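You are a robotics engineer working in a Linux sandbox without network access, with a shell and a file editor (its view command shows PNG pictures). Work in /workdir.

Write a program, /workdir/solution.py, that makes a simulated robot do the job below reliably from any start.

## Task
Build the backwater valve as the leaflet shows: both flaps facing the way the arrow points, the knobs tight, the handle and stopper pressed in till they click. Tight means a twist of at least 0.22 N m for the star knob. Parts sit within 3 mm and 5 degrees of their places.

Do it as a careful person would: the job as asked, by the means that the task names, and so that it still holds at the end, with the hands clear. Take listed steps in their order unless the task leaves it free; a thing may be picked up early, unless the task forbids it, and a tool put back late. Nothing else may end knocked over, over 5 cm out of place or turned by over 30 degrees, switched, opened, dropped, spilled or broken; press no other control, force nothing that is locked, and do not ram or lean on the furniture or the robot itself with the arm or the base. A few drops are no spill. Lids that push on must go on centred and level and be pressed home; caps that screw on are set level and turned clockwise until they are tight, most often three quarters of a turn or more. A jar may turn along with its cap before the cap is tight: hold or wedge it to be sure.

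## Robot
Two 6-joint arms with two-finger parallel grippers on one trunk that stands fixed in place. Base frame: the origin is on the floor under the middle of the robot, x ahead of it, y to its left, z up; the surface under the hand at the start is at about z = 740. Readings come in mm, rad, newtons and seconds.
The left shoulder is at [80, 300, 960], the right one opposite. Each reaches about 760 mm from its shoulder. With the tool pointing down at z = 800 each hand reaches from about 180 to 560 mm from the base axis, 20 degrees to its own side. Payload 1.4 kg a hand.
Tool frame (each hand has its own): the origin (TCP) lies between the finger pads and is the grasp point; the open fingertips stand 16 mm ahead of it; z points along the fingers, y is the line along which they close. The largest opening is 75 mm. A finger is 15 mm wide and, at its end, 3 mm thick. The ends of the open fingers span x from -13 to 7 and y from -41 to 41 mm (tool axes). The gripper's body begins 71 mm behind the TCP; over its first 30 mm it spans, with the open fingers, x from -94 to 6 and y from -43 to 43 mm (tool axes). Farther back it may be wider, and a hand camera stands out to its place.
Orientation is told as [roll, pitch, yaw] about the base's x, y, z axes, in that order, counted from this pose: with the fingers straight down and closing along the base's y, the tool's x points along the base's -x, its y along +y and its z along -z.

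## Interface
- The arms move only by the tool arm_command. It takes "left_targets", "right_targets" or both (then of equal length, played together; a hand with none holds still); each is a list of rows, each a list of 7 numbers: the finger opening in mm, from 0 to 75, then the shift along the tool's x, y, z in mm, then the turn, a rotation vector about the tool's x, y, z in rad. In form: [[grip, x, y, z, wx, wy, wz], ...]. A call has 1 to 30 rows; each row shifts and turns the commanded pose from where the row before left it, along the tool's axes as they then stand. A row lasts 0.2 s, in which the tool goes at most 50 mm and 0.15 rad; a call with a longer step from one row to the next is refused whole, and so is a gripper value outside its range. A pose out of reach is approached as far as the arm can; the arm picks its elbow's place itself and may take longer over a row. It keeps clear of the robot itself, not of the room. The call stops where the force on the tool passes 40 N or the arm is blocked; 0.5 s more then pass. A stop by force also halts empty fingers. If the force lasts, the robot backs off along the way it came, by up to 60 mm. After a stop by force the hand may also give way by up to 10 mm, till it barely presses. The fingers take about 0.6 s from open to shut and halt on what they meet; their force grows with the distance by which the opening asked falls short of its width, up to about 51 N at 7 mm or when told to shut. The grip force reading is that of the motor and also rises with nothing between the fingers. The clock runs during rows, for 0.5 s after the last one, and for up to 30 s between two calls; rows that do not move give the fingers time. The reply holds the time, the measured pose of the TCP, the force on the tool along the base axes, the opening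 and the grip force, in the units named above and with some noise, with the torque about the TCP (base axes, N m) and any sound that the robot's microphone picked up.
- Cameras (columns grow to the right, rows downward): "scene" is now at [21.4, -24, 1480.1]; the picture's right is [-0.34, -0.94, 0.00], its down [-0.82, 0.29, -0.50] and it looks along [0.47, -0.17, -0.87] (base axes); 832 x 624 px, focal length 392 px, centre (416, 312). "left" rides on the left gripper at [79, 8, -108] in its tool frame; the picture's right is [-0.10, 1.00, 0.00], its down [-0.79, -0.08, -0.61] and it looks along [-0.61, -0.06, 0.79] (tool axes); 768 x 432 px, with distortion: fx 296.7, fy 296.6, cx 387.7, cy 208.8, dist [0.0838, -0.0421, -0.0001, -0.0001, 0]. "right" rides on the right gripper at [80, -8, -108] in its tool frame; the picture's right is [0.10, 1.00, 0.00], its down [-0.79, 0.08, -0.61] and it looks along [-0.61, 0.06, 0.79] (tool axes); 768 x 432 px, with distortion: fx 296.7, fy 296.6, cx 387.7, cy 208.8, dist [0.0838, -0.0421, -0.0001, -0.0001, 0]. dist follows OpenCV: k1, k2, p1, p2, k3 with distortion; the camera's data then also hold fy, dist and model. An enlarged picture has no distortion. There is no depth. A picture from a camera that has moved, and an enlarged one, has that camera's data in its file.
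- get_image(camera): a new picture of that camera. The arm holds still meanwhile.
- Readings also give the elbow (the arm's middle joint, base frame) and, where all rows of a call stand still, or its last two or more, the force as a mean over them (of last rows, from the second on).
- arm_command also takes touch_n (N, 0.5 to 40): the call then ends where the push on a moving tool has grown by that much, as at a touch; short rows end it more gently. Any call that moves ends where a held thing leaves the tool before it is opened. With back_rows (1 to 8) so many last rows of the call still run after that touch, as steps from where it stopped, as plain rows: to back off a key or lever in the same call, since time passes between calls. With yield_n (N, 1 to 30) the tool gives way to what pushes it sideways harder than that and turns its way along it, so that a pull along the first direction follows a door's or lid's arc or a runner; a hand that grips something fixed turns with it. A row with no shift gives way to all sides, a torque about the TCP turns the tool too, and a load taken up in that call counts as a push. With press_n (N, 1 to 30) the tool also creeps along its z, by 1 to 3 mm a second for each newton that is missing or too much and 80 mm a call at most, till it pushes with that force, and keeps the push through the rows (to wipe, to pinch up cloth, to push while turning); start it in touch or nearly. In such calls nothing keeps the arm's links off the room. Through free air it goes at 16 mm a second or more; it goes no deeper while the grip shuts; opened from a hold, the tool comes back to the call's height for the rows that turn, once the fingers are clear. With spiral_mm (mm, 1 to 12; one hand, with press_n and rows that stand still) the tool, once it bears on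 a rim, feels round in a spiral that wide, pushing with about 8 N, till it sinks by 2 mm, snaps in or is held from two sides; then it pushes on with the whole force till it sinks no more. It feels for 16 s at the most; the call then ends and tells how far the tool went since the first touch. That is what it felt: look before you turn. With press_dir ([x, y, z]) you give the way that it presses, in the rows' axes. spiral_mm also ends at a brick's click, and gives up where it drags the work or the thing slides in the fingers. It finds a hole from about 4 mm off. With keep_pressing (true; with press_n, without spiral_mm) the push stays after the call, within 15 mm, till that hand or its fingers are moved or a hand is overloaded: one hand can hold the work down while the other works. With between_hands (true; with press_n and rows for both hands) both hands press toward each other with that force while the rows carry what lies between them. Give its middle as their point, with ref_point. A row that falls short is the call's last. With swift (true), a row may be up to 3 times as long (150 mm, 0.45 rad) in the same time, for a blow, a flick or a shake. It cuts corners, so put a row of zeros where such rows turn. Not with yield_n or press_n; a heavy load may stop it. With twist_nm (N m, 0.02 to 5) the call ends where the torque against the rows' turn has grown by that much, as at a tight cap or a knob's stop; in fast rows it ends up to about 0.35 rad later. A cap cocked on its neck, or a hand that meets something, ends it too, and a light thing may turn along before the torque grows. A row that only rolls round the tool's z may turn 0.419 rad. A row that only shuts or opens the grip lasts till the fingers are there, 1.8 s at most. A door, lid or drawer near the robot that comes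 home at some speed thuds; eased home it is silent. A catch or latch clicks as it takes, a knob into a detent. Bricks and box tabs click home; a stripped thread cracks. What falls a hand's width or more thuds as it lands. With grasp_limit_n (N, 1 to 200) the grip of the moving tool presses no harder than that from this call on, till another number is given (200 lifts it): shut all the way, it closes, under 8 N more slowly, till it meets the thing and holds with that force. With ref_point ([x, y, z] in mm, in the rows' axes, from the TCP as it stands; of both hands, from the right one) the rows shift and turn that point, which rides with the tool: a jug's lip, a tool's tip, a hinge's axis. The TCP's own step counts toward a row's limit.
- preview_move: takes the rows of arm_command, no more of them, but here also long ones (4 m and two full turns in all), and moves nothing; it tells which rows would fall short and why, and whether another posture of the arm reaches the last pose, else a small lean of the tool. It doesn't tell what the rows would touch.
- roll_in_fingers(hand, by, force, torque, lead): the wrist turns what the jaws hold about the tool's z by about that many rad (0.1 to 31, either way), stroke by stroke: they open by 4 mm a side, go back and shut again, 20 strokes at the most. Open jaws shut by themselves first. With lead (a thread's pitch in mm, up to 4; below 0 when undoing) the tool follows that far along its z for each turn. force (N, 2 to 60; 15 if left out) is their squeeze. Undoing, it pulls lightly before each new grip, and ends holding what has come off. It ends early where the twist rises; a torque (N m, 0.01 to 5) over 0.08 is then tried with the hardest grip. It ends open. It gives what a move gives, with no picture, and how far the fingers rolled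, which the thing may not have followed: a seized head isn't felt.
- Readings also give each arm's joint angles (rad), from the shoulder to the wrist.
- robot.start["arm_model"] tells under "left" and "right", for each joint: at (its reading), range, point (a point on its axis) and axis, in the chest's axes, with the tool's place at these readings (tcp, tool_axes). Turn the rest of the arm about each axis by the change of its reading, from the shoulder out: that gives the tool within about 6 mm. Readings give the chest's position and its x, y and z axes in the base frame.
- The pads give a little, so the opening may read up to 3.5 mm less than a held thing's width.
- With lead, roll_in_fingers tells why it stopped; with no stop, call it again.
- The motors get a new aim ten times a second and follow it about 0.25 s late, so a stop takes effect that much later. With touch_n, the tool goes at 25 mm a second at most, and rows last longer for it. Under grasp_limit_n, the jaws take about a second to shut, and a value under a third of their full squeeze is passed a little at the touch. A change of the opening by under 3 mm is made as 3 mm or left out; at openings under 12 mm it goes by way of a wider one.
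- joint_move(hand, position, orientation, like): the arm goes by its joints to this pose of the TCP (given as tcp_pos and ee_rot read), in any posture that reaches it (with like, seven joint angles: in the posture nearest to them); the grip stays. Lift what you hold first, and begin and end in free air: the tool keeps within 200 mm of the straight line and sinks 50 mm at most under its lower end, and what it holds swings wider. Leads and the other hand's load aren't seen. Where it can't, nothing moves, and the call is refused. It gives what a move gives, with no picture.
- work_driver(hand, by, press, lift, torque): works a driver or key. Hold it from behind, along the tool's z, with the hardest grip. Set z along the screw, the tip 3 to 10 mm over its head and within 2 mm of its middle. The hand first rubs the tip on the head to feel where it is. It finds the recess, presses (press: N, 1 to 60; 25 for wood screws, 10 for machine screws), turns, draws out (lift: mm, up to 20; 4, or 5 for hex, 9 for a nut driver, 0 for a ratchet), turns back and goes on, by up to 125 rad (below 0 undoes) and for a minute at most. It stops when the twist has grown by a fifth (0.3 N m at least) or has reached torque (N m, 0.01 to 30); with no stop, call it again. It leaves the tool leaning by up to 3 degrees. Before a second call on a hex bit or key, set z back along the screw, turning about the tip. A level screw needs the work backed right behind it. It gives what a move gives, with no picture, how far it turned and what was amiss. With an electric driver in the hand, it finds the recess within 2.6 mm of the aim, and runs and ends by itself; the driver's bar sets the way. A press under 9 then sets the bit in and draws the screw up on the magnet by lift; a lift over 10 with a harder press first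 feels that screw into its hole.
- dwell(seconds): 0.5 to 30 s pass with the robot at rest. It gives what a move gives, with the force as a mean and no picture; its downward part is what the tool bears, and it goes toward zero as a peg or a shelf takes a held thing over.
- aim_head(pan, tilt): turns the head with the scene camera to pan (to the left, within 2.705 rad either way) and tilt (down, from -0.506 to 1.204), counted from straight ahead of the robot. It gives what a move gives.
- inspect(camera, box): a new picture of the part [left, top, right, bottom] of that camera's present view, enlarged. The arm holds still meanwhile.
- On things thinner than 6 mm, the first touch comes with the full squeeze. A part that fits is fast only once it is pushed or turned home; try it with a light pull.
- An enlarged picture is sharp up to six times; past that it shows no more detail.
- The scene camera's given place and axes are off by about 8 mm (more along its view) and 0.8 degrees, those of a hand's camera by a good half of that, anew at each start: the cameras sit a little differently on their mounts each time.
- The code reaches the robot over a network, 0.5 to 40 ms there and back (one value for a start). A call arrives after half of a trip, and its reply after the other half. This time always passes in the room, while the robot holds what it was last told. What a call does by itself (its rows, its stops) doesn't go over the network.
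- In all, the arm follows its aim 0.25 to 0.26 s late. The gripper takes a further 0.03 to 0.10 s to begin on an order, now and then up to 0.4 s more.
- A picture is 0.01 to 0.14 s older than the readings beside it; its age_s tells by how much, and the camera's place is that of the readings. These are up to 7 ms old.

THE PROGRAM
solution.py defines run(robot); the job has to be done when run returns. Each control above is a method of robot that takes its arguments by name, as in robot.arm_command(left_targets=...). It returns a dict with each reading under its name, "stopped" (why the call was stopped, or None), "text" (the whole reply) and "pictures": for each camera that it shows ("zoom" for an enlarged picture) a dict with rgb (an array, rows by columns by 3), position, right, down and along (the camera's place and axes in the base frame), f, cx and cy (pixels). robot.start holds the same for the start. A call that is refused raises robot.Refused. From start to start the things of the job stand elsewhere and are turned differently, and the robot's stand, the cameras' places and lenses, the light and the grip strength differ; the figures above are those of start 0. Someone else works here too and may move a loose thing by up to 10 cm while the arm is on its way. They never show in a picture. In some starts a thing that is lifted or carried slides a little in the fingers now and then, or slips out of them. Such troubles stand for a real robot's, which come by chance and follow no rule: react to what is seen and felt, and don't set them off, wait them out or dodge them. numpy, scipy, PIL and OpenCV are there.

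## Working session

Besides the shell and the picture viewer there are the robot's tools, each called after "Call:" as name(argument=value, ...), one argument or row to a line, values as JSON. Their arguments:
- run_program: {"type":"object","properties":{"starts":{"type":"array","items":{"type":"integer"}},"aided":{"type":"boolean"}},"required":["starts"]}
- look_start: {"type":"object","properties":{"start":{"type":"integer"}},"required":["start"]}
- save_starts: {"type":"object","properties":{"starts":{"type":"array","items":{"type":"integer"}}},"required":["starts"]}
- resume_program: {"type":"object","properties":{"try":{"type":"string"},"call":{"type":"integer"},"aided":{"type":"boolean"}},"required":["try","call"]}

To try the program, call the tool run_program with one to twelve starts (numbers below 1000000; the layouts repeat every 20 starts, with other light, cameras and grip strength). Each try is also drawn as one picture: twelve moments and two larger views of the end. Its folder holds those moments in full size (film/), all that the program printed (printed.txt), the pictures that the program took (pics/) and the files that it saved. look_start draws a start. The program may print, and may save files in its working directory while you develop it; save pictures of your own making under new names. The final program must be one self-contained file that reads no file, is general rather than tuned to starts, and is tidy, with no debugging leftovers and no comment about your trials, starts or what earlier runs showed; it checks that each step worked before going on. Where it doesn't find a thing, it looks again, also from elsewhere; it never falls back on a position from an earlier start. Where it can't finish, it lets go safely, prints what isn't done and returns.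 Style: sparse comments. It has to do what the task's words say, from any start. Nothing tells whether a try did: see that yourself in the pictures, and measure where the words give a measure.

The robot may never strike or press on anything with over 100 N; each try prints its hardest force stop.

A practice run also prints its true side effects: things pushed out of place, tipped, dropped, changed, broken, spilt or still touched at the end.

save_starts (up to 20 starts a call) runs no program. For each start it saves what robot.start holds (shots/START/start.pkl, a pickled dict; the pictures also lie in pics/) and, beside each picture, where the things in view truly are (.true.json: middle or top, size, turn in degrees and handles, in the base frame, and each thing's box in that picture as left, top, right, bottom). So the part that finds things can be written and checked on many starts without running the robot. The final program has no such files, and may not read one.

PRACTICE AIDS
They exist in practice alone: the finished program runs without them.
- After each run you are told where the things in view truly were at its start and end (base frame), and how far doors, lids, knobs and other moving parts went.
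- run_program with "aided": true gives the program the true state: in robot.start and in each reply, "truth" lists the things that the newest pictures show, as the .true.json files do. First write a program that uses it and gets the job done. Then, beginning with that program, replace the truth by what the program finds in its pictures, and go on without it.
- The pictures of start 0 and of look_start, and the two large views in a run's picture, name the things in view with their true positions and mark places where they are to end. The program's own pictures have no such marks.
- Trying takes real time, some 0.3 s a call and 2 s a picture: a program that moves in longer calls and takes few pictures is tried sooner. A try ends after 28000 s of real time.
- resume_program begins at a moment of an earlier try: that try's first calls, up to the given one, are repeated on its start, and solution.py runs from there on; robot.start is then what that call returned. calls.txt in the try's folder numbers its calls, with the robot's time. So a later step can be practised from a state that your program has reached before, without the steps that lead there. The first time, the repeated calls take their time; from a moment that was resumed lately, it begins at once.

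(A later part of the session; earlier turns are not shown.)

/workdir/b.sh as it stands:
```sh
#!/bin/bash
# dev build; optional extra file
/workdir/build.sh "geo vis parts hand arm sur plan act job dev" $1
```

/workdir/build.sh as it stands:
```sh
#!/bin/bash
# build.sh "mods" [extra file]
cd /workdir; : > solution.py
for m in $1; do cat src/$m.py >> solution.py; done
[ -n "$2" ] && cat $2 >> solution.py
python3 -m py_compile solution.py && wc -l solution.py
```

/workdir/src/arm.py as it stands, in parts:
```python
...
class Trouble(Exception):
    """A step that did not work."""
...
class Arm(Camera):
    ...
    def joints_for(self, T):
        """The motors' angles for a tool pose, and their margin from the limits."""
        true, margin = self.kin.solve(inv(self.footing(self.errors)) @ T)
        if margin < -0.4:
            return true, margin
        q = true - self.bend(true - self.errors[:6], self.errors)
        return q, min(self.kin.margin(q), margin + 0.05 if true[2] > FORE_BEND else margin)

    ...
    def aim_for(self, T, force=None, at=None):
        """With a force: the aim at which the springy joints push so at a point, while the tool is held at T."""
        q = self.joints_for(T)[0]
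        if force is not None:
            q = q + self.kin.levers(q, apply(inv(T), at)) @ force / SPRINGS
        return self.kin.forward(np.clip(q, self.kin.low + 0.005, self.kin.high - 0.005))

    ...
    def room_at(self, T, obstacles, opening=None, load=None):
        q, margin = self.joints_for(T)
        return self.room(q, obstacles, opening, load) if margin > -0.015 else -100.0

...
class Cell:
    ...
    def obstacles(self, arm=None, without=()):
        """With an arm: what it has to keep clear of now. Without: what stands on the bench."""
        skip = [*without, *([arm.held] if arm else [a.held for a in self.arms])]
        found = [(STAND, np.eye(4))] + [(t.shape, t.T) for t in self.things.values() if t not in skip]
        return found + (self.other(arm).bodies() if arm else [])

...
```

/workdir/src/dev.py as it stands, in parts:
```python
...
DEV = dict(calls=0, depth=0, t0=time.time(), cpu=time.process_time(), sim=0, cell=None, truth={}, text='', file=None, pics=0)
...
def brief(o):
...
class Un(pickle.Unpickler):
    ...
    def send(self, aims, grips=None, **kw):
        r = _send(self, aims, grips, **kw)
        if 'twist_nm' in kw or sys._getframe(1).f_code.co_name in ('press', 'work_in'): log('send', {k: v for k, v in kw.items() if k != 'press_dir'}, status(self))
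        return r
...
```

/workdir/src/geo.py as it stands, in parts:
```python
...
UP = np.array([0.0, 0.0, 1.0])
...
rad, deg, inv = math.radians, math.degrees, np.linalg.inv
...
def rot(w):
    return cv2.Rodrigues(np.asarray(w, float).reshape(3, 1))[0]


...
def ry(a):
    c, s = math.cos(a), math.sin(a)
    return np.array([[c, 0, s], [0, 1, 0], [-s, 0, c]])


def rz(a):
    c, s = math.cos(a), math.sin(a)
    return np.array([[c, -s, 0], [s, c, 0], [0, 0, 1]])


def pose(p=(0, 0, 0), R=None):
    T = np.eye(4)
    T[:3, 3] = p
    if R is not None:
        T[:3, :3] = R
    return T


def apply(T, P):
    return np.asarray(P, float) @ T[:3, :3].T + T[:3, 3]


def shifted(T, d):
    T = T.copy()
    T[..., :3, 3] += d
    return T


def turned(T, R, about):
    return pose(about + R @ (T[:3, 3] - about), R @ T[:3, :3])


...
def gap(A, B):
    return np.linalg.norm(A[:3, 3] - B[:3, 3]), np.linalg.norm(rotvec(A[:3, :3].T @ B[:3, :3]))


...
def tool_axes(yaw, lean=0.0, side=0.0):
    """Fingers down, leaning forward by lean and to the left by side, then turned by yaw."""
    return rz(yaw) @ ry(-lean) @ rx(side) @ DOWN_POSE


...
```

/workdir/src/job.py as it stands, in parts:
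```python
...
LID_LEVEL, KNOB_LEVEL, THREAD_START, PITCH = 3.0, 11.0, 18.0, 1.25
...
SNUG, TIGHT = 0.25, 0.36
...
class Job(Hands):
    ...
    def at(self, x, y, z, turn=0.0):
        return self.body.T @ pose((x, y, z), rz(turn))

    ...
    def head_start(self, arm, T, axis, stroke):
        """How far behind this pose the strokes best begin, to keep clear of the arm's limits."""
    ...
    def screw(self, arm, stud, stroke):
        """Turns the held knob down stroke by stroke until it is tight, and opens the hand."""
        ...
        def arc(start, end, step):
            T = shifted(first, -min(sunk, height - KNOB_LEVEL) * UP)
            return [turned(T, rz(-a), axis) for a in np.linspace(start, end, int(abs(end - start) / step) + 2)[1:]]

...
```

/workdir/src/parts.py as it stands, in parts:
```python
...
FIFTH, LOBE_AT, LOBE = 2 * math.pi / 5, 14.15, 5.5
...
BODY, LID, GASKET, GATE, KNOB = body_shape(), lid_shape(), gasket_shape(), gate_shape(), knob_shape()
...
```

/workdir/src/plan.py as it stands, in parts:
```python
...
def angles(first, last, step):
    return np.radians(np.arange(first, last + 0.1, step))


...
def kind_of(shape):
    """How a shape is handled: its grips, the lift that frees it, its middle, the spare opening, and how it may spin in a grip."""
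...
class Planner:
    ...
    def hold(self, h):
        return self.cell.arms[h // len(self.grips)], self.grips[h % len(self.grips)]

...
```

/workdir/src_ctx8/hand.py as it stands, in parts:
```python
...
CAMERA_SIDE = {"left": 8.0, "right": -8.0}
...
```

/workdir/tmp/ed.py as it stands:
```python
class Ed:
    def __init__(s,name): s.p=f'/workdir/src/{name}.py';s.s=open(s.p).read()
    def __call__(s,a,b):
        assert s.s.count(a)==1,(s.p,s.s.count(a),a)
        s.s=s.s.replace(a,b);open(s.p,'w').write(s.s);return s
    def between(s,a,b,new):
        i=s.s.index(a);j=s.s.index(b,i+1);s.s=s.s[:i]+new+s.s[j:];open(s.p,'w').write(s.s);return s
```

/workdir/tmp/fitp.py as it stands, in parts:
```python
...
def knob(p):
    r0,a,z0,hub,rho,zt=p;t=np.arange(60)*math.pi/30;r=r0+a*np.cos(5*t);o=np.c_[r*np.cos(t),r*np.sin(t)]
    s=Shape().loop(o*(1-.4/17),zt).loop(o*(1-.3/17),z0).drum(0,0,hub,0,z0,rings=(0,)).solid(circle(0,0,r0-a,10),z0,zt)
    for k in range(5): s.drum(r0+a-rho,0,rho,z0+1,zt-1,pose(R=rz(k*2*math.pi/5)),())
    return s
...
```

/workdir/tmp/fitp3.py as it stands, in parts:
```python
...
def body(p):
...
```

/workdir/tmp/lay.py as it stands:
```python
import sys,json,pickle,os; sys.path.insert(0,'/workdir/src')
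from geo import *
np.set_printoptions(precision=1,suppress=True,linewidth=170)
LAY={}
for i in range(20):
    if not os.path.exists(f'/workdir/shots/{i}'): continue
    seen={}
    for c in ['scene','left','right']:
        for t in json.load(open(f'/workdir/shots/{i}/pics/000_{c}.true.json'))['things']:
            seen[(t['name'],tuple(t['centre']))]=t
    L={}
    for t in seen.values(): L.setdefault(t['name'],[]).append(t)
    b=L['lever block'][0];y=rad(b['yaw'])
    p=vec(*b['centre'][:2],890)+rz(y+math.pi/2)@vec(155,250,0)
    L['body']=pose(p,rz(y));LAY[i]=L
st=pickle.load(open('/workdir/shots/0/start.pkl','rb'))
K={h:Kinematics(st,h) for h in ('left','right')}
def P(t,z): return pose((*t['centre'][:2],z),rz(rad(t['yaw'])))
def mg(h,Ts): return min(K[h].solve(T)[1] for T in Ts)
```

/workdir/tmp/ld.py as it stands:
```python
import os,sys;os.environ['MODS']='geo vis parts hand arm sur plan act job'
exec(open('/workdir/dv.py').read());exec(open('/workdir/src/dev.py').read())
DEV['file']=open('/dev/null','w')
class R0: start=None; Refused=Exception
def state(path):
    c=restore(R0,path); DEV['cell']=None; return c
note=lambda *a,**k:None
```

View /workdir/runs/028_start8/film.png

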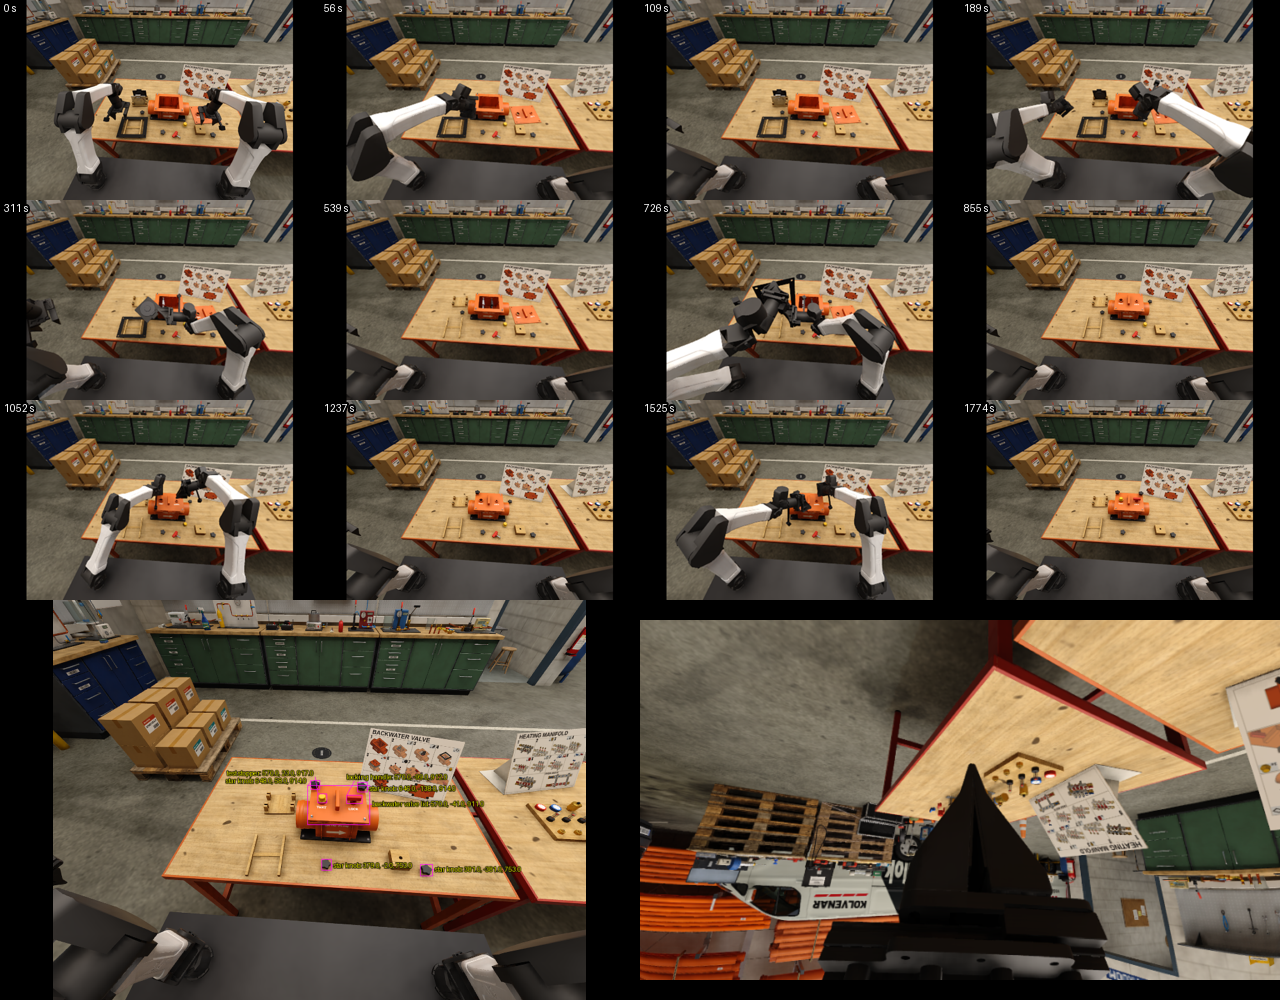

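```bash
cd /workdir; awk '$1>=378 && $1<=551' runs/028_start8/log.txt | sed -E 's/ +/ /g' | grep -E "send|STOPPED|start_thread|clasp" | sed -E "s/send \{'twist_nm': //" | cut -c1-160 | awk 'NR%3==0 || /STOPPED|start_thread|clasp|lag \[0. 0. 0.\]/'; echo; awk '$1>=690 && $1<=712' runs/028_start8/log.txt | sed -E 's/ +/ /g' | grep -E "send|STOPPED" | cut -c1-170;  awk '$1>=453 && $1<=463' runs/028_start8/log.txt | sed -E 's/ +/ /g' | cut -c1-190
```

```text
 387 914s start_thread left <-94.9,64.6,37.0 y-75 t125> [648.59 73.1 907.45]
 388 916s 0.25} | at [-100.8 66.3 36.5] lag [ 7.3 -1.4 10.3] open 36.6 F [-0. -1. 4.] Tq [-0.06 -0.07 0.11]
 390 918s `start_thread -> 0.39 
 395 928s 0.25} | at [-109.5 74.6 38.9] lag [1.2 0.5 2.2] open 37.0 F [-5. 1. 0.] Tq [-0.06 0.13 0.04]
 407 951s 0.25} | at [-109.3 74.2 35.4] lag [ 0.8 0.2 -0.6] open 37.2 F [-4. -1. 1.] Tq [-0.07 0. 0.05]
 419 975s 0.25} | at [-109.8 73.9 34.8] lag [ 0.5 0.7 -0.4] open 37.2 F [-4. -0. 0.] Tq [-0.07 0. 0.02]
 431 999s 0.25} | at [-109. 74.4 34.6] lag [ 1. -0.1 0.1] open 37.4 F [-4. -0. 0.] Tq [-0.06 -0.1 0.11]
 443 1021s 0.25} | at [-109.9 74.4 32.1] lag [ 0.9 0.8 -1.8] open 37.6 F [-4. -0. 0.] Tq [-0.13 -0.04 -0.08]
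 455 1046s 0.25} | at [-109. 74. 33.] lag [ 0.5 -0.1 -0. ] open 37.6 F [-5. 0. 1.] Tq [-0.04 -0.08 0.02]
 459 1053s STOPPED stopped in row 2 (left hand): the torque grew by the amount asked; the commanded pose is now the measured one
 459 1053s 0.25} | at [-98. 64.3 32.3] lag [0. 0. 0.] open 37.6 F [-0. 0. -1.] Tq [-0.02 0.14 -0.03]
 462 1057s STOPPED stopped in row 2 (left hand): the torque grew by the amount asked; the commanded pose is now the measured one
 462 1057s 0.36} | at [-98.2 64.4 32.9] lag [0. 0. 0.] open 37.6 F [ 1. -0. 0.] Tq [ 0.05 0.02 -0.06]
 488 1120s clasp left knob 1 w37([-1,0,12] 52) -> None | at [-97.2 65.1 36.8] lag [-0. -0. -0.6] open 37.0 F [-0. -0. 1.] Tq [ 0.01 0.02 -0.03] 
 488 1120s start_thread left <-95.9,66.5,37.0 y-79 t127> [648.59 73.1 906.38]
 489 1121s STOPPED stopped in row 2 (left hand): the torque grew by the amount asked; the commanded pose is now the measured one
 489 1121s 0.25} | at [-97.3 65.2 36.9] lag [0. 0. 0.] open 37.0 F [ 1. -1. 4.] Tq [0.04 0.19 0.02]
 491 1123s `start_thread -> -0.00 
 500 1140s 0.25} | at [-106.8 71.3 34.1] lag [-1. 0.3 -2.6] open 36.4 F [-4. -1. -0.] Tq [ 0.08 -0.08 0.04]
 512 1163s 0.25} | at [-106.9 71.2 34.7] lag [-1.1 0.4 -1.2] open 36.4 F [-5. 0. 0.] Tq [0.15 0.07 0.06]
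 524 1187s 0.25} | at [-106.6 71.4 32.9] lag [-0.9 0.1 -2.3] open 36.6 F [-2. -1. 0.] Tq [-0.06 -0.18 0.05]
 536 1210s 0.25} | at [-106. 71.7 33.6] lag [-0.6 -0.5 -0.7] open 36.8 F [-1. 0. 0.] Tq [-0.04 0.01 0.01]
 540 1218s STOPPED stopped in row 10 (left hand): the torque grew by the amount asked; the commanded pose is now the measured one
 540 1218s 0.25} | at [-106. 70.6 33.7] lag [0. 0. 0.] open 36.6 F [3. 0. 2.] Tq [-0.04 0.06 -0.08]
 543 1221s 0.36} | at [-107.9 70.5 32.6] lag [-1.8 1.4 -1.3] open 36.4 F [-4. 1. -0.] Tq [ 0.09 -0.17 0.13]
 547 1227s STOPPED stopped in row 3 (left hand): the torque grew by the amount asked; the commanded pose is now the measured one
 547 1227s 0.36} | at [-95.9 68.3 34. ] lag [0. 0. 0.] open 36.8 F [-2. 3. -2.] Tq [ 0.04 -0.03 -0.1 ]

 692 1492s send {'twist_nm': 0.25} | at [93.6 69.8 31.9] lag [ 1.4 0.3 -0.2] open 37.4 F [ 2. -0. -0.] Tq [-0.2 0.1 0.03]
 696 1499s send {'twist_nm': 0.25} | at [94.4 69.8 31.6] lag [ 1.4 -0.5 -0.3] open 37.4 F [-0. -0. -0.] Tq [-0.22 -0.06 -0.03]
 700 1507s send {'twist_nm': 0.25} | at [94.5 70. 31.1] lag [ 1.6 -0.6 -0.5] open 37.4 F [-2. -0. -0.] Tq [-0.11 -0.09 0.04]
 704 1514s send {'twist_nm': 0.25} | at [94.6 69.3 31.3] lag [ 0.9 -0.7 -0.1] open 37.2 F [-1. -2. -2.] Tq [-0.27 -0.04 0. ]
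 708 1521s STOPPED stopped in row 5 (right hand): the torque grew by the amount asked; the commanded pose is now the measured one
 708 1521s send {'twist_nm': 0.25} | at [101.7 69.9 31.2] lag [0. 0. 0.] open 37.2 F [ 1. 1. -1.] Tq [-0.13 0.11 -0.2 ]
 711 1524s STOPPED stopped in row 3 (right hand): the torque grew by the amount asked; the commanded pose is now the measured one
 711 1524s send {'twist_nm': 0.36} | at [100.8 69.8 31.4] lag [0. 0. 0.] open 37.2 F [-1. -1. -1.] Tq [-0.02 -0.13 -0.14]
 453 1042s L settle <-97.4,64.4,33.1 y-86 t125> 2.00 tries=1 -> 0.92 | at [-97.6 65.3 32.6] lag [ 0.4 0.1 -0.3] open 54.4 F [-2. 2. 0.] Tq [ 0.02 -0.04 -0.03] 
 454 1044s L fingers 0 -> None | at [-97.7 65.6 32.8] lag [ 0.7 0.2 -0.1] open 37.6 F [-1. -0. 3.] Tq [-0.02 0.08 0.03] 
 455 1046s send {'twist_nm': 0.25} | at [-109. 74. 33.] lag [ 0.5 -0.1 -0. ] open 37.6 F [-5. 0. 1.] Tq [-0.04 -0.08 0.02]
 456 1048s L fingers 54.30 -> None | at [-108.7 74. 33.2] lag [ 0.5 -0.4 0.2] open 54.4 F [ 1. -1. 0.] Tq [ 0.01 -0.01 0.01] 
 457 1050s L settle <-97.4,64.4,32.9 y-86 t125> 2.00 tries=1 -> 0.42 | at [-97.2 64.7 33.3] lag [ 0.1 -0.1 0.2] open 54.4 F [-1. 1. 0.] Tq [ 0. 0. -0.01] 
 458 1052s L fingers 0 -> None | at [-98. 64.7 32.3] lag [ 0.1 0.7 -0.8] open 37.6 F [-1. 0. 1.] Tq [-0.04 0. -0.01] 
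 459 1053s STOPPED stopped in row 2 (left hand): the torque grew by the amount asked; the commanded pose is now the measured one
 459 1053s send {'twist_nm': 0.25} | at [-98. 64.3 32.3] lag [0. 0. 0.] open 37.6 F [-0. 0. -1.] Tq [-0.02 0.14 -0.03]
 460 1054s L fingers 54.30 -> None | at [-98.1 64.9 33.3] lag [0.6 0.1 1. ] open 54.6 F [ 1. -1. 1.] Tq [-0.01 -0.01 0. ] 
 461 1056s L fingers 0 -> None | at [-98.5 64.8 32.6] lag [0.5 0.5 0.3] open 37.6 F [-1. 2. 0.] Tq [ 0. -0.06 -0.05] 
 462 1057s STOPPED stopped in row 2 (left hand): the torque grew by the amount asked; the commanded pose is now the measured one
 462 1057s send {'twist_nm': 0.36} | at [-98.2 64.4 32.9] lag [0. 0. 0.] open 37.6 F [ 1. -0. 0.] Tq [ 0.05 0.02 -0.06]
 463 1058s L fingers 54.30 -> None | at [-97.8 64.5 34. ] lag [ 0.1 -0.4 1.1] open 54.8 F [-1. 0. -0.] Tq [-0.01 0.01 0.01] 
 463 1058s leave left
```

```bash
cd /workdir; ls runs/028_start8/state* runs/028_start8/film | tr '\n' ' '; cat > tmp/t8.py <<'E'
exec(open('/workdir/tmp/ld.py').read())
c=state('/workdir/runs/028_start8/state_351.pkl')
arm=c.arms[0]
axis=c.at(-97,77,18)[:3,3]
R=c.body.T[:3,:3]@tool_axes(rad(94),rad(55))
T=pose(c.at(-97.4,64.4,32.9)[:3,3],R); DEV['cell']=c; print(brief(T))
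for a in angles(-12,78,6):
    P=turned(T,rz(-a),axis)
    q,m=arm.joints_for(P); 
    print(round(deg(a)),round(float(m),3), 'cam',apply(inv(c.body.T)@P,(89,8,-120)).round(0),'room',round(arm.room_at(P,c.obstacles(without=[c.things['knob 1']]),36),1))
E
python3 tmp/t8.py; grep -h "examine KNOB" runs/02[4-8]*/log.txt | sed -E 's/ +/ /g' | awk '$7>0.6' | sed -E 's/.*sup/sup/' | tr '\n' ';' | cut -c1-2500
```

```text
runs/028_start8/state_304.pkl runs/028_start8/state_351.pkl runs/028_start8/state_552.pkl runs/028_start8/state_716.pkl runs/028_start8/state_780.pkl runs/028_start8/state_829.pkl  runs/028_start8/film: 00_0s.png 01_56s.png 02_109s.png 03_189s.png 04_311s.png 05_539s.png 06_726s.png 07_855s.png 08_1052s.png 09_1237s.png 10_1525s.png 11_1774s.png <-97.4,64.4,32.9 y-86 t125>
-12 0.256 cam [-61. -81.  29.] room 4.2
-6 0.38 cam [-78. -84.  29.] room 1.8
0 0.484 cam [-95. -85.  29.] room 4.4
6 0.568 cam [-112.  -84.   29.] room 2.1
12 0.63 cam [-129.  -82.   29.] room 5.4
18 0.671 cam [-145.  -78.   29.] room 7.4
24 0.69 cam [-161.  -72.   29.] room 7.4
30 0.688 cam [-176.  -64.   29.] room 7.4
36 0.664 cam [-191.  -55.   29.] room 7.4
42 0.618 cam [-204.  -45.   29.] room 7.4
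48 0.552 cam [-216.  -33.   29.] room 7.4
54 0.465 cam [-227.  -20.   29.] room 7.4
60 0.357 cam [-236.   -6.   29.] room 7.4
66 0.229 cam [-244.    9.   29.] room 7.4
72 0.082 cam [-251.   25.   29.] room 7.4
78 -0.086 cam [-255.   41.   29.] room -100.0
sup 0.92 n 146 moved [ 0.2 0.2 0.4 -0.3 0.2 -9.2];sup 0.91 n 159 moved [ -0.2 -0.4 0.4 0.1 0.2 -19.3];sup 0.89 n 181 moved [ 0.3 -0.2 1. 0.1 0.5 28.2];sup 0.87 n 199 moved [-0.1 -0.1 0.8 0.3 0.6 -9.7];sup 0.88 n 196 moved [ -0.4 0.2 0.6 0.3 0.6 -18.7];sup 0.89 n 196 moved [ 0.1 -0. 0.9 -0.2 0.3 -10.5];sup 0.90 n 173 moved [-0. 0.1 0.6 -0.4 -0.1 -9. ];sup 0.85 n 224 moved [-0.2 -0.2 0.9 -0.7 0.5 1.2];sup 0.85 n 225 moved [-0.2 -0.3 1.1 -1.1 0.2 -7.6];sup 0.82 n 183 moved [ 0.2 0.4 0.8 -0.8 0.6 22.7];sup 0.86 n 171 moved [ 0.4 0. 1. -0.2 0.3 -14.7];sup 0.84 n 209 moved [-0.2 -0.1 0.8 -1.2 1. -7.6];sup 0.85 n 192 moved [-0.1 -0.2 0.7 -0.1 0.5 -9.6];sup 0.88 n 154 moved [ 0.6 0.4 -0.1 -0.4 0.3 13.8];sup 0.88 n 153 moved [ -0. 0.1 0.2 -0.5 0.2 -25.8];sup 0.91 n 169 moved [ 0.3 -0. 4.4 -0.6 0.4 3.8];sup 0.90 n 149 moved [ 0.4 -0.2 0.3 -0.6 0.3 -7.9];sup 0.86 n 190 moved [ -0.3 0.2 0.6 -0.7 0.8 -18.9];sup 0.86 n 195 moved [ -0.4 -0.2 1.4 -0.7 0.7 -24.5];sup 0.87 n 209 moved [-0.1 -0.1 0.9 -0.1 0.3 5. ];sup 0.88 n 224 moved [-0.3 -0.2 1. -0.2 0.4 -8.1];sup 0.85 n 231 moved [-0.3 -0.2 1.3 -0.2 0.7 1. ];sup 0.83 n 250 moved [-1.1 -0.3 2.2 -0.3 1.4 3.1];sup 0.82 n 32 moved [ 0.1 0.1 0.4 0.6 -0.2 2.5];sup 0.87 n 144 moved [ 0.8 0.2 -0. -0.1 0.4 0.8];sup 0.88 n 144 moved [ 0.8 -0.1 0.1 -0.4 0.5 6.3];sup 0.87 n 168 moved [ 0.4 0.1 -0.4 -0.6 0.6 -25.7];sup 0.89 n 166 moved [ 0.6 -0.3 0.2 -0.3 0.8 -11.6];sup 0.87 n 149 moved [ 0.2 0. 0.4 -0.2 0.5 -2.1];sup 0.88 n 150 moved [ 0.1 -0. -3.4 -0.3 0.5 5. ];sup 0.86 n 148 moved [ 0.1 -0.1 0.5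 -0.2 0.2 -0.8];sup 0.85 n 149 moved [ 0. -0.2 0.6 -0.4 0.5 -6.1];sup 0.86 n 167 moved [ 0. 0.3 0.6 -0.4 0.9 -8.2];sup 0.85 n 172 moved [ -0.2 -0.3 0.9 -0.1 0.5 -18.4];sup 0.89 n 156 moved [0.4 0. 3.6 0.1 0.1 7.3];sup 0.87 n 141 moved [ 0.4 0. 4.1 -0.1 0.3 6.9];sup 0.84 n 151 moved [ 0.4 -0.4 3.7 0.3 0. 6.8];sup 0.92 n 136 moved [ 0.6 0. 0.3 -0. 0.1 -2.3];sup 0.91 n 135 moved [ 0.5 -0.3 0.2 -0.1 0.1 -4.3];
```

```bash
cd /workdir; cat > tmp/p3.py <<'E'
exec(open('tmp/ed.py').read())
e=Ed('hand')
e('''    if hand:
        y = CAMERA_SIDE[hand]
''','''    underside = np.zeros((0, 3))
    if hand:
        y = CAMERA_SIDE[hand]
        camera = pose((89, y, -120), ry(-0.657))
        underside = apply(camera, list(itertools.product([13], (-9, -3, 3, 9), (-9, -3, 3, 9))))
''')
e("repeat=3)), pose((89, y, -120), ry(-0.657)))","repeat=3)), camera)")
e("np.concatenate([s.cloud] + [","np.concatenate([s.cloud, underside] + [")
e=Ed('job')
e('''    return [P @ pose(R=rz(-a)) for a in (0, turn / 2, turn)]
''','''    return [P @ pose(R=rz(-a)) for a in np.linspace(0, turn, 9)]


def leaned(T, by, axis):
    """A tool pose on a knob with its foot at axis, leaning so much more."""
    return turned(T, rot(-by * T[:3, 1]), axis + 19 * UP)
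''')
e("gap(poses[-3], poses[-1])[1]","gap(poses[-9], poses[-1])[1]")
e.between('''    def head_start(''','''    def screw(''','''    def fit_strokes(self, arm, T, axis, stroke):
        """How far behind this pose the strokes best begin, and with what change of lean, for reach and for room."""
        obstacles, opening = self.obstacles(arm), arm.hold.width + kind_of(KNOB).spare

        def cost(back, lean):
            margin = min(arm.joints_for(turned(leaned(T, lean, axis), rz(back - a), axis))[1] for a in (0, stroke))
            poses = [turned(leaned(T, lean + 0.035, axis), rz(back - a), axis) for a in np.linspace(0, stroke, 9)]
            room = min(arm.room_at(P, obstacles, opening) for P in poses)
            return max(0.25 - margin, 0) + 0.03 * np.clip(4 - room, 0, 10) + 0.1 * abs(back) + 0.2 * abs(lean)

        return min(itertools.product(np.arange(-0.3, min(stroke - 0.42, 0.4), 0.06), (0, -0.05, -0.1, -0.15)), key=lambda x: cost(*x))

''')
e('''        back = self.head_start(arm, shifted(T, (KNOB_LEVEL - height) * UP), axis, stroke)
''','''        back, lean = self.fit_strokes(arm, shifted(T, (KNOB_LEVEL - height) * UP), self.at(*stud, KNOB_LEVEL)[:3, 3], stroke)
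''')
e('''            if stop and firm:
                return
''','''            if stop and firm:
                if arm.send([arm.aim_for(T) for T in arc(reached, min(reached + 0.2, stroke + 0.08), 0.05)], twist_nm=TIGHT):
                    raise Trouble(f"the {arm.name} hand itself is blocked at the {knob.name}")
                return
''')
e('''                poses = arc(stroke, done, 0.14)
''','''                first = leaned(first, lean, axis)
                poses = arc(stroke, done, 0.14)
''')
e("arm.grasp, askew = inv(poses[-1]) @ knob.T, 0.0","arm.grasp, askew, lean = inv(poses[-1]) @ knob.T, 0.0, 0.0")
e=Ed('dev')
e("'look_on_lid')","'look_on_lid', 'fit_strokes', 'check_swing')")
E
python3 tmp/p3.py; python3 tmp/t8.py | head -8; sed -n '/^def goals/,/^if __name__/p' tmp/plantest.py
```

```text
<-97.4,64.4,32.9 y-86 t125>
-12 0.256 cam [-61. -81.  29.] room 4.2
-6 0.38 cam [-78. -84.  29.] room 1.8
0 0.484 cam [-95. -85.  29.] room -1.8
6 0.568 cam [-112.  -84.   29.] room 2.1
12 0.63 cam [-129.  -82.   29.] room 5.4
18 0.671 cam [-145.  -78.   29.] room 7.4
24 0.69 cam [-161.  -72.   29.] room 7.4
def goals(c,name):
    at=c.at
    if 'gate' in name:
        x=SLOTS[name[0]=='b'];return [((e-FLOOR)/40,[at(x,0,z) for z in (22,8,e)]) for e in np.arange(FLOOR, -85, 10.5)]
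    if name=='gasket': return [(0,[at(0,0,z,a) for z in (42,25,8.5)]) for a in (0,math.pi)]
    if name=='lid': return [(0,[at(0,0,z) for z in (42,25,3)])]
    if name=='handle': return [(0,[at(LOCK,0,z,a) for z in (43,27,-9)]) for a in (0,math.pi)]
    if name=='stopper': return [(0,[at(TEST,0,z,a) for z in (43,27,10.5)]) for a in angles(0,345,15)]
    x,y=STUDS[int(name[-1])-1];return [(co,[at(x,y,z,a) for z in (40,24,18)]+strokes(at(x,y,11,a),st)) for a in angles(0,348,12) for co,st in STROKES]
if __name__=='__main__':
```

```bash
cd /workdir; time (python3 tmp/plantest.py 0,1,2,3,4,5,6,9,10 "knob 1,knob 2" > tmp/o1.txt 2>&1 & python3 tmp/plantest.py 11,12,13,14,15,16,17,19 "knob 1,knob 2" > tmp/o2.txt 2>&1; wait); cat tmp/o1.txt tmp/o2.txt | cut -c1-140
```

```text
-- 0
  knob 1     0.9 3.3s Rw38([-1,0,12] 52) put11 s18
  knob 2     0.1 0.7s Rw37([0,-2,11] 30) put11 s18
-- 1
  knob 1     1.0 0.5s Lw37([0,-2,12] 52) put11 s9
  knob 2     0.4 0.7s Rw37([-1,1,12] 52) put11 s18
-- 2
  knob 1     0.8 0.6s Lw37([-2,0,12] 52) put11 s18
  knob 2     0.4 0.6s Rw37([-1,-1,12] 52) put11 s18
-- 3
  knob 1     0.5 0.7s Lw37([0,2,12] 52) put11 s18
  knob 2     0.8 1.0s Rw37([0,1,12] 52) put11 s18
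-- 4
  knob 1     0.1 0.5s Lw37([-2,-1,10] 23) put11 s18
  knob 2     0.1 0.8s Lw37([-2,-2,10] 23) put11 s18
-- 5
  knob 1     0.8 0.7s Lw37([0,-2,12] 52) put11 s18
  knob 2     0.4 0.6s Rw37([1,-1,12] 52) put11 s18
-- 6
  knob 1     1.4 2.1s Rw37([1,-1,12] 52) put11 s9
  knob 2     0.3 0.8s Rw37([0,-1,12] 45) put11 s18
-- 9
  knob 1     1.0 0.5s Lw37([0,-2,12] 52) put11 s9
  knob 2     0.4 0.8s Rw37([0,-2,12] 52) put11 s18
-- 10
  knob 1     0.8 0.5s Lw37([-1,1,12] 52) put11 s18
  knob 2     0.4 0.6s Rw37([-1,-1,12] 52) put11 s18
rss 118
-- 11
  knob 1     0.5 0.9s Lw37([1,1,12] 52) put11 s18
  knob 2     0.8 1.1s Rw37([-1,0,12] 52) put11 s18
-- 12
  knob 1     1.0 0.5s Lw37([1,1,12] 52) put11 s9
  knob 2     0.4 0.7s Rw37([0,-2,12] 52) put11 s18
-- 13
  knob 1     0.1 1.7s Lw37([-3,2,8] 0) put11 s18
  knob 2     0.7 4.2s Lw37([-2,0,12] 52) put11 s18
-- 14
  knob 1     0.7 2.2s Lw38([1,1,12] 38) put11 s18
  knob 2     0.1 1.0s Lw37([-2,0,12] 38) put11 s18
-- 15
  knob 1     0.2 1.7s Rw37([3,0,10] 15) put11 s18
  knob 2     0.1 1.5s Rw37([-2,0,12] 38) put11 s18
-- 16
  knob 1     0.5 0.7s Lw37([-2,0,12] 52) put11 s18
  knob 2     0.8 1.0s Rw37([1,1,12] 52) put11 s18
-- 17
  knob 1     0.8 0.6s Lw37([0,-2,12] 52) put11 s18
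  knob 2     0.4 0.6s Rw37([1,1,12] 52) put11 s18
-- 19
  knob 1     0.5 0.8s Lw37([1,-1,12] 52) put11 s18
  knob 2     0.8 1.2s Rw37([1,-1,12] 52) put11 s18
rss 117
real	0m21.040s
user	0m36.311s
sys	0m1.063s
```

```bash
cd /workdir; cat >> tmp/t8.py <<'E'
k=c.things['knob 1'];arm.held=k;k.T=c.at(-97,77,11);arm.grasp=inv(T)@k.T;arm.hold=kind_of(KNOB).grips[0]
t=time.time();print(c.fit_strokes(arm,T,c.at(-97,77,11)[:3,3],FIFTH),time.time()-t, brief(leaned(T,-0.1,axis)))
E
python3 tmp/t8.py | tail -1; ./b.sh
```

```text
(np.float64(0.12), 0) 0.7503964900970459 <-97.4,64.1,34.2 y-86 t131>
2725 solution.py
```

Call:
run_program(
  starts=[0,25,30,31,32,33],
  aided=true,
)

```text
start 0: the program ran to its end; ended at 1961 s after 1030 calls; force stops 4, the hardest at 52 N; side effects: none; picture: runs/029_start0/film.png
truly, at the start (base frame, mm): steel flap gate middle [507.0, 26.0, 815.0], turned 149.0 degrees; black flap gate middle [567.0, -10.0, 815.0], turned 149.0 degrees; lid gasket middle [316.0, -26.0, 757.0], turned -89.0 degrees; backwater valve lid middle [491.0, -680.0, 758.0], turned -89.0 degrees; star knob middle [324.0, -227.0, 753.0], turned 170.0 degrees; star knob middle [346.0, -496.0, 753.0], turned -99.0 degrees; star knob middle [633.0, -273.0, 753.0], turned 78.0 degrees; star knob middle [340.0, -401.0, 753.0], turned -122.0 degrees; locking handle middle [270.0, -476.0, 752.0], turned -80.0 degrees; gasket rest middle [316.0, -26.0, 748.0], turned -89.0 degrees; lever block middle [315.0, -590.0, 757.0], turned -90.0 degrees; gate rack middle [541.0, 6.0, 762.0], turned -31.0 degrees
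truly, at the end (base frame, mm): steel flap gate middle [469.0, -297.0, 823.0], turned -90.0 degrees; black flap gate middle [469.0, -368.0, 823.0], turned -90.0 degrees; lid gasket middle [470.0, -341.0, 891.0], turned -90.0 degrees; backwater valve lid middle [469.0, -341.0, 911.0], turned -90.0 degrees; star knob middle [392.0, -437.0, 914.0], turned -163.0 degrees; star knob middle [547.0, -438.0, 914.0], turned -83.0 degrees; star knob middle [546.0, -243.0, 914.0], turned 178.0 degrees; star knob middle [394.0, -244.0, 914.0], turned -64.0 degrees; locking handle middle [469.0, -399.0, 912.0], turned 92.0 degrees; test stopper middle [469.0, -277.0, 917.0], turned -46.0 degrees; lever block middle [315.0, -590.0, 757.0], turned -90.0 degrees
the right arm was stopped on its way: stopped in row 5 (right hand): the force on the tool passed its limit at 52 N (the readings are from after the stop); the commanded pose is now the measured one; trying again
The valve is built.
calls 1030 pics 177 real 1978 rss 299

start 25: the program ran to its end; ended at 2118 s after 1125 calls; force stops 0; side effects: none; picture: runs/029_start25/film.png
truly, at the start (base frame, mm): steel flap gate middle [705.0, 171.0, 815.0], turned 176.0 degrees; black flap gate middle [775.0, 165.0, 815.0], turned 176.0 degrees; lid gasket middle [472.0, 269.0, 757.0], turned -125.0 degrees; backwater valve lid middle [589.0, -345.0, 758.0], turned -85.0 degrees; star knob middle [438.0, 7.0, 753.0], turned 137.0 degrees; star knob middle [363.0, 49.0, 753.0], turned 168.0 degrees; star knob middle [384.0, -67.0, 753.0], turned -121.0 degrees; star knob middle [395.0, -482.0, 753.0], turned 6.0 degrees; locking handle middle [355.0, -208.0, 752.0], turned 153.0 degrees; test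 stopper middle [446.0, -192.0, 756.0], turned -176.0 degrees; lever block middle [415.0, -290.0, 757.0], turned -90.0 degrees; gasket rest middle [472.0, 269.0, 748.0], turned -125.0 degrees; gate rack middle [745.0, 168.0, 762.0], turned -4.0 degrees
truly, at the end (base frame, mm): steel flap gate middle [570.0, 3.0, 823.0], turned -90.0 degrees; black flap gate middle [571.0, -68.0, 823.0], turned -90.0 degrees; lid gasket middle [569.0, -40.0, 891.0], turned -90.0 degrees; backwater valve lid middle [570.0, -41.0, 911.0], turned -90.0 degrees; star knob middle [646.0, 57.0, 914.0], turned -179.0 degrees; star knob middle [494.0, -137.0, 914.0], turned 13.0 degrees; star knob middle [494.0, 57.0, 914.0], turned -20.0 degrees; star knob middle [646.0, -136.0, 914.0], turned 134.0 degrees; locking handle middle [439.0, -370.0, 752.0], turned -5.0 degrees; test stopper middle [446.0, -192.0, 756.0], turned -176.0 degrees
the knob 4 slipped out of the fingers; trying again
the handle is not where it was; trying again
the handle is not where it was; trying again
the handle is not where it was; trying again
the handle is not where it was; trying again
the handle slipped out of the fingers; trying again
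Stopped: the handle is not where it was. Not done: handle, stopper.
calls 1125 pics 171 real 2076 rss 414

start 30: the program ran to its end; ended at 2197 s after 1207 calls; force stops 0; side effects: none; picture: runs/029_start30/film.png
truly, at the start (base frame, mm): steel flap gate middle [659.0, 274.0, 815.0], turned 144.0 degrees; black flap gate middle [716.0, 232.0, 815.0], turned 144.0 degrees; lid gasket middle [441.0, 305.0, 757.0], turned -73.0 degrees; backwater valve lid middle [600.0, -486.0, 758.0], turned 85.0 degrees; star knob middle [322.0, 12.0, 753.0], turned -152.0 degrees; star knob middle [394.0, 18.0, 753.0], turned -115.0 degrees; star knob middle [339.0, -319.0, 753.0], turned -133.0 degrees; star knob middle [384.0, -424.0, 753.0], turned 82.0 degrees; locking handle middle [387.0, -200.0, 752.0], turned -167.0 degrees; test stopper middle [551.0, -306.0, 756.0], turned -69.0 degrees; lever block middle [415.0, -290.0, 757.0], turned -90.0 degrees; gasket rest middle [441.0, 305.0, 748.0], turned -73.0 degrees; gate rack middle [692.0, 250.0, 762.0], turned -36.0 degrees
truly, at the end (base frame, mm): steel flap gate middle [570.0, 2.0, 823.0], turned -90.0 degrees; black flap gate middle [569.0, -68.0, 823.0], turned -90.0 degrees; lid gasket middle [569.0, -40.0, 891.0], turned -90.0 degrees; backwater valve lid middle [570.0, -40.0, 911.0], turned -90.0 degrees; star knob middle [493.0, -138.0, 914.0], turned -92.0 degrees; star knob middle [648.0, 56.0, 914.0], turned -33.0 degrees; star knob middle [493.0, 56.0, 914.0], turned -94.0 degrees; star knob middle [646.0, -136.0, 914.0], turned 142.0 degrees; locking handle middle [570.0, -98.0, 912.0], turned 91.0 degrees; test stopper middle [570.0, 24.0, 917.0], turned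 -23.0 degrees
the knob 2 has not caught the thread; trying again
the knob 2 has not caught the thread; trying again
the right hand met something; trying again
The valve is built.
calls 1207 pics 191 real 2197 rss 298

start 31: the program ran to its end; ended at 323 s after 151 calls; force stops 0; side effects: none; picture: runs/029_start31/film.png
truly, at the start (base frame, mm): steel flap gate middle [691.0, 302.0, 815.0], turned -160.0 degrees; black flap gate middle [757.0, 326.0, 815.0], turned -160.0 degrees; lid gasket middle [449.0, 373.0, 757.0], turned -76.0 degrees; backwater valve lid middle [611.0, -295.0, 758.0], turned -91.0 degrees; star knob middle [397.0, 171.0, 753.0], turned 180.0 degrees; star knob middle [434.0, -338.0, 753.0], turned -110.0 degrees; star knob middle [440.0, -61.0, 753.0], turned -75.0 degrees; star knob middle [411.0, 81.0, 753.0], turned -2.0 degrees; locking handle middle [349.0, -91.0, 752.0], turned -30.0 degrees; test stopper middle [442.0, -453.0, 756.0], turned -21.0 degrees; lever block middle [415.0, -240.0, 757.0], turned -90.0 degrees; gasket rest middle [449.0, 373.0, 748.0], turned -76.0 degrees; gate rack middle [728.0, 316.0, 762.0], turned 20.0 degrees
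truly, at the end (base frame, mm): steel flap gate middle [570.0, 52.0, 823.0], turned -90.0 degrees; black flap gate middle [710.0, 116.0, 754.0], turned -6.0 degrees; lid gasket middle [449.0, 373.0, 757.0], turned -76.0 degrees; backwater valve lid middle [611.0, -295.0, 758.0], turned -91.0 degrees; star knob middle [397.0, 171.0, 753.0], turned 180.0 degrees; star knob middle [434.0, -338.0, 753.0], turned -110.0 degrees; star knob middle [440.0, -61.0, 753.0], turned -75.0 degrees; star knob middle [411.0, 81.0, 753.0], turned -2.0 degrees; locking handle middle [349.0, -91.0, 752.0], turned -30.0 degrees; test stopper middle [442.0, -453.0, 756.0], turned -21.0 degrees
the black gate slipped out of the fingers; trying again
no way found to bring the black gate to its place; trying again
no way found to bring the black gate to its place; trying again
no way found to bring the black gate to its place; trying again
no way found to bring the black gate to its place; trying again
Stopped: no way found to bring the black gate to its place. Not done: black gate, gasket, lid, knob 1, knob 2, knob 3, knob 4, handle, stopper.
calls 151 pics 64 real 355 rss 298

start 32: the program ran to its end; ended at 2295 s after 1263 calls; force stops 3, the hardest at 49 N; side effects: none; picture: runs/029_start32/film.png
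truly, at the start (base frame, mm): steel flap gate middle [669.0, 121.0, 815.0], turned -147.0 degrees; black flap gate middle [728.0, 159.0, 815.0], turned -147.0 degrees; lid gasket middle [504.0, 255.0, 757.0], turned -87.0 degrees; backwater valve lid middle [506.0, -514.0, 758.0], turned 82.0 degrees; star knob middle [404.0, 40.0, 753.0], turned 163.0 degrees; star knob middle [407.0, -51.0, 753.0], turned 5.0 degrees; star knob middle [384.0, -143.0, 753.0], turned -179.0 degrees; star knob middle [325.0, 13.0, 753.0], turned -177.0 degrees; locking handle middle [416.0, -216.0, 752.0], turned -81.0 degrees; test stopper middle [361.0, -451.0, 756.0], turned 81.0 degrees; lever block middle [415.0, -340.0, 757.0], turned -90.0 degrees; gasket rest middle [504.0, 255.0, 748.0], turned -87.0 degrees; gate rack middle [703.0, 143.0, 762.0], turned 33.0 degrees; backwater valve leaflet middle [838.0, -405.0, 873.0], turned -111.0 degrees
truly, at the end (base frame, mm): lid gasket middle [570.0, -91.0, 891.0], turned -90.0 degrees; backwater valve lid middle [570.0, -89.0, 911.0], turned -90.0 degrees; star knob middle [646.0, -188.0, 914.0], turned -150.0 degrees; star knob middle [648.0, 8.0, 914.0], turned 41.0 degrees; star knob middle [493.0, 6.0, 914.0], turned -91.0 degrees; star knob middle [493.0, -188.0, 914.0], turned -92.0 degrees; locking handle middle [570.0, -147.0, 912.0], turned 89.0 degrees; test stopper middle [570.0, -25.0, 917.0], turned 170.0 degrees
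the knob 1 has not caught the thread; trying again
the knob 1 slipped out of the fingers; trying again
The valve is built.
calls 1263 pics 205 real 2315 rss 302

start 33: the program ran to its end; ended at 1020 s after 509 calls; force stops 0; side effects: bw knob0 is still touched; picture: runs/029_start33/film.png
truly, at the start (base frame, mm): steel flap gate middle [223.0, 718.0, 815.0], turned -123.0 degrees; black flap gate middle [261.0, 777.0, 815.0], turned -123.0 degrees; lid gasket middle [61.0, 534.0, 757.0], turned -39.0 degrees; backwater valve lid middle [593.0, 235.0, 758.0], turned -46.0 degrees; star knob middle [319.0, 292.0, 753.0], turned 9.0 degrees; star knob middle [351.0, 638.0, 753.0], turned -161.0 degrees; star knob middle [334.0, 152.0, 753.0], turned -44.0 degrees; locking handle middle [675.0, 64.0, 752.0], turned 42.0 degrees; test stopper middle [474.0, 64.0, 756.0], turned -63.0 degrees; lever block middle [428.0, 159.0, 757.0], turned -45.0 degrees; backwater valve leaflet middle [760.0, 456.0, 873.0], turned -62.0 degrees
truly, at the end (base frame, mm): lid gasket middle [360.0, 445.0, 891.0], turned 135.0 degrees; backwater valve lid middle [362.0, 446.0, 911.0], turned -45.0 degrees; star knob middle [2.0, 714.0, 1420.0], turned -110.0 degrees; star knob middle [319.0, 292.0, 753.0], turned 9.0 degrees; star knob middle [346.0, 567.0, 914.0], turned -132.0 degrees; star knob middle [334.0, 152.0, 753.0], turned -44.0 degrees; locking handle middle [533.0, 31.0, 752.0], turned 13.0 degrees; test stopper middle [474.0, 64.0, 756.0], turned -63.0 degrees
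the lid is not where it was; trying again
the robot refused a call: row 1 steps farther than a row can; nothing moved; trying again
the robot refused a call: row 1 steps farther than a row can; nothing moved; trying again
the robot refused a call: row 1 steps farther than a row can; nothing moved; trying again
the robot refused a call: row 1 steps farther than a row can; nothing moved; trying again
the robot refused a call: row 1 steps farther than a row can; nothing moved; trying again
Stopped: the robot refused a call: row 1 steps farther than a row can; nothing moved. Not done: knob 2, knob 3, knob 4, handle, stopper.
calls 509 pics 119 real 1205 rss 277
```

```bash
cd /workdir; grep -n "refused" runs/029_start33/log.txt | head -2; awk '/STEP knob 2/,0' runs/029_start33/log.txt | sed -E 's/ +/ /g; s/ Tq \[[^]]*\]//' | cut -c1-200 | head -50 | tail -36
```

```text
862: 465   965s     TROUBLE in travel : the robot refused a call: row 1 steps farther than a row can; nothing moved
863: 465   965s   TROUBLE in put : the robot refused a call: row 1 steps farther than a row can; nothing moved
 [ 0. 0. 12.]] 6
 452 917s PLAN knob 2 1.6 cpu 7.4: (take left w38([-1,0,12] 52)) put <97.0,77.0,18.0 y-12 t0>
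 452 917s take knob 2 left w38([-1,0,12] 52)
 452 917s grab knob 2 left w38([-1,0,12] 52)
 453 927s L fingers 51.91 -> None | at [-207.7 -78.5 188.8] lag [ 1.1 -2. -1. ] open 53.4 F [ 0. 1. -0.] 
 454 934s L travel <-14.5,-156.4,-84.5 y-50 t128> -> None | at [ -15.3 -155. -85.9] lag [ 0.4 1.5 -1.3] open 53.4 F [-0. -0. -1.] cpu 1.5
 455 934s ~ spot KNOB sup 0.81 n 160 moved [-1.6 -1.4 1.9 1. -0. 1. ]
 455 934s spot left knob 2 (8 8 2.50 0.01 0.01 0.10) -> <-58.0,-133.4,-148.1 y-13 t1> 
 456 937s L glide <-35.8,-148.5,-108.8 y-49 t127> 60 touch_n=14 -> None | at [ -36.2 -146.9 -110.2] lag [ 0.8 1.5 -1.4] open 53.4 F [-0. 0. 0.] 
 457 938s L settle <-35.8,-148.5,-108.8 y-49 t127> 1.20 -> 1.17 | at [ -36.4 -147.6 -108.5] lag [0.1 0.6 0.2] open 53.4 F [-0. 1. -1.] 
 458 938s ~ spot KNOB sup 0.85 n 160 moved [ 0.7 -0.4 -0.1 0.6 -0.2 0.5]
 458 938s spot left knob 2 (8 8 2.50 0.01 0.01 0.10) -> <-57.4,-133.1,-148.1 y-12 t1> 
 459 940s L glide <-50.1,-141.2,-127.5 y-48 t126> 25 touch_n=14 -> None | at [ -50.6 -141.7 -125.8] lag [-0.6 0. 1.8] open 53.4 F [-0. -1. -0.] 
 459 940s L settle <-50.1,-141.2,-127.5 y-48 t126> 1.20 -> 1.08 | at [ -50.6 -141.7 -125.8] lag [-0.3 0. 0.9] open 53.4 F [-0. -1. -0.] 
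 460 941s L fingers 0 -> None | at [ -51. -141.5 -125.4] lag [-0.5 0.4 1.3] open 36.7 F [ 0. -0. 0.] 
 460 941s clasp left knob 2 w38([-1,0,12] 52) -> None | at [ -51. -141.5 -125.4] lag [-0.5 0.4 1.3] open 36.7 F [ 0. -0. 0.] 
 460 941s `grab -> True cpu 2.1
 461 942s L glide <-51.0,-141.5,-95.4 y-49 t126> 50 -> None | at [ -51.2 -142.8 -94.5] lag [-0.9 -0.8 0.9] open 36.7 F [ 0. 0. -2.] 
 461 942s L settle <-51.0,-141.5,-95.4 y-49 t126> 4 tries=2 -> 1.31 | at [ -51.2 -142.8 -94.5] lag [-0.5 -0.4 0.4] open 36.7 F [ 0. 0. -2.] 
 462 942s ~ regard KNOB sup 0.75 n 139 moved [-0.4 -1. -0.1 0.8 -0.1 -1.5]
 462 942s ~ regard KNOB sup 0.75 n 138 moved [-0.4 -1.1 -0.1 0.9 -0. -1.8]
 462 942s PLAN knob 2 0.5 cpu 0.2: put <97.0,77.0,18.0 y-12 t0>
 464 965s TEXT left hand out of reach, approached as far as the arm can: row 26 (row 26: the arm can't take that pose from this posture; short by 7.0 mm and 0.017 rad)
 465 965s TROUBLE in travel : the robot refused a call: row 1 steps farther than a row can; nothing moved
 465 965s TROUBLE in put : the robot refused a call: row 1 steps farther than a row can; nothing moved
 465 965s recover
 465 965s clear_off right
 465 965s clear_off left
 468 980s TEXT left hand out of reach, approached as far as the arm can: row 7 (row 7: joint 6 at its end (1 is at the shoulder); short by 18.0 mm and 0.087 rad)
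 469 980s TROUBLE in travel : the robot refused a call: row 1 steps farther than a row can; nothing moved
 469 980s TROUBLE in clear_off : the robot refused a call: row 1 steps farther than a row can; nothing moved
 469 980s clear_off right
 469 980s clear_off left
 470 981s TEXT left hand out of reach, approached as far as the arm can: row 3 (row 3: joint 6 at its end (1 is at the shoulder); short by 5.0 mm and 0.035 rad)
 471 981s TROUBLE in travel : the robot refused a call: row 1 steps farther than a row can; nothing moved
 471 981s TROUBLE in clear_off : the robot refused a call: row 1 steps farther than a row can; nothing moved
```

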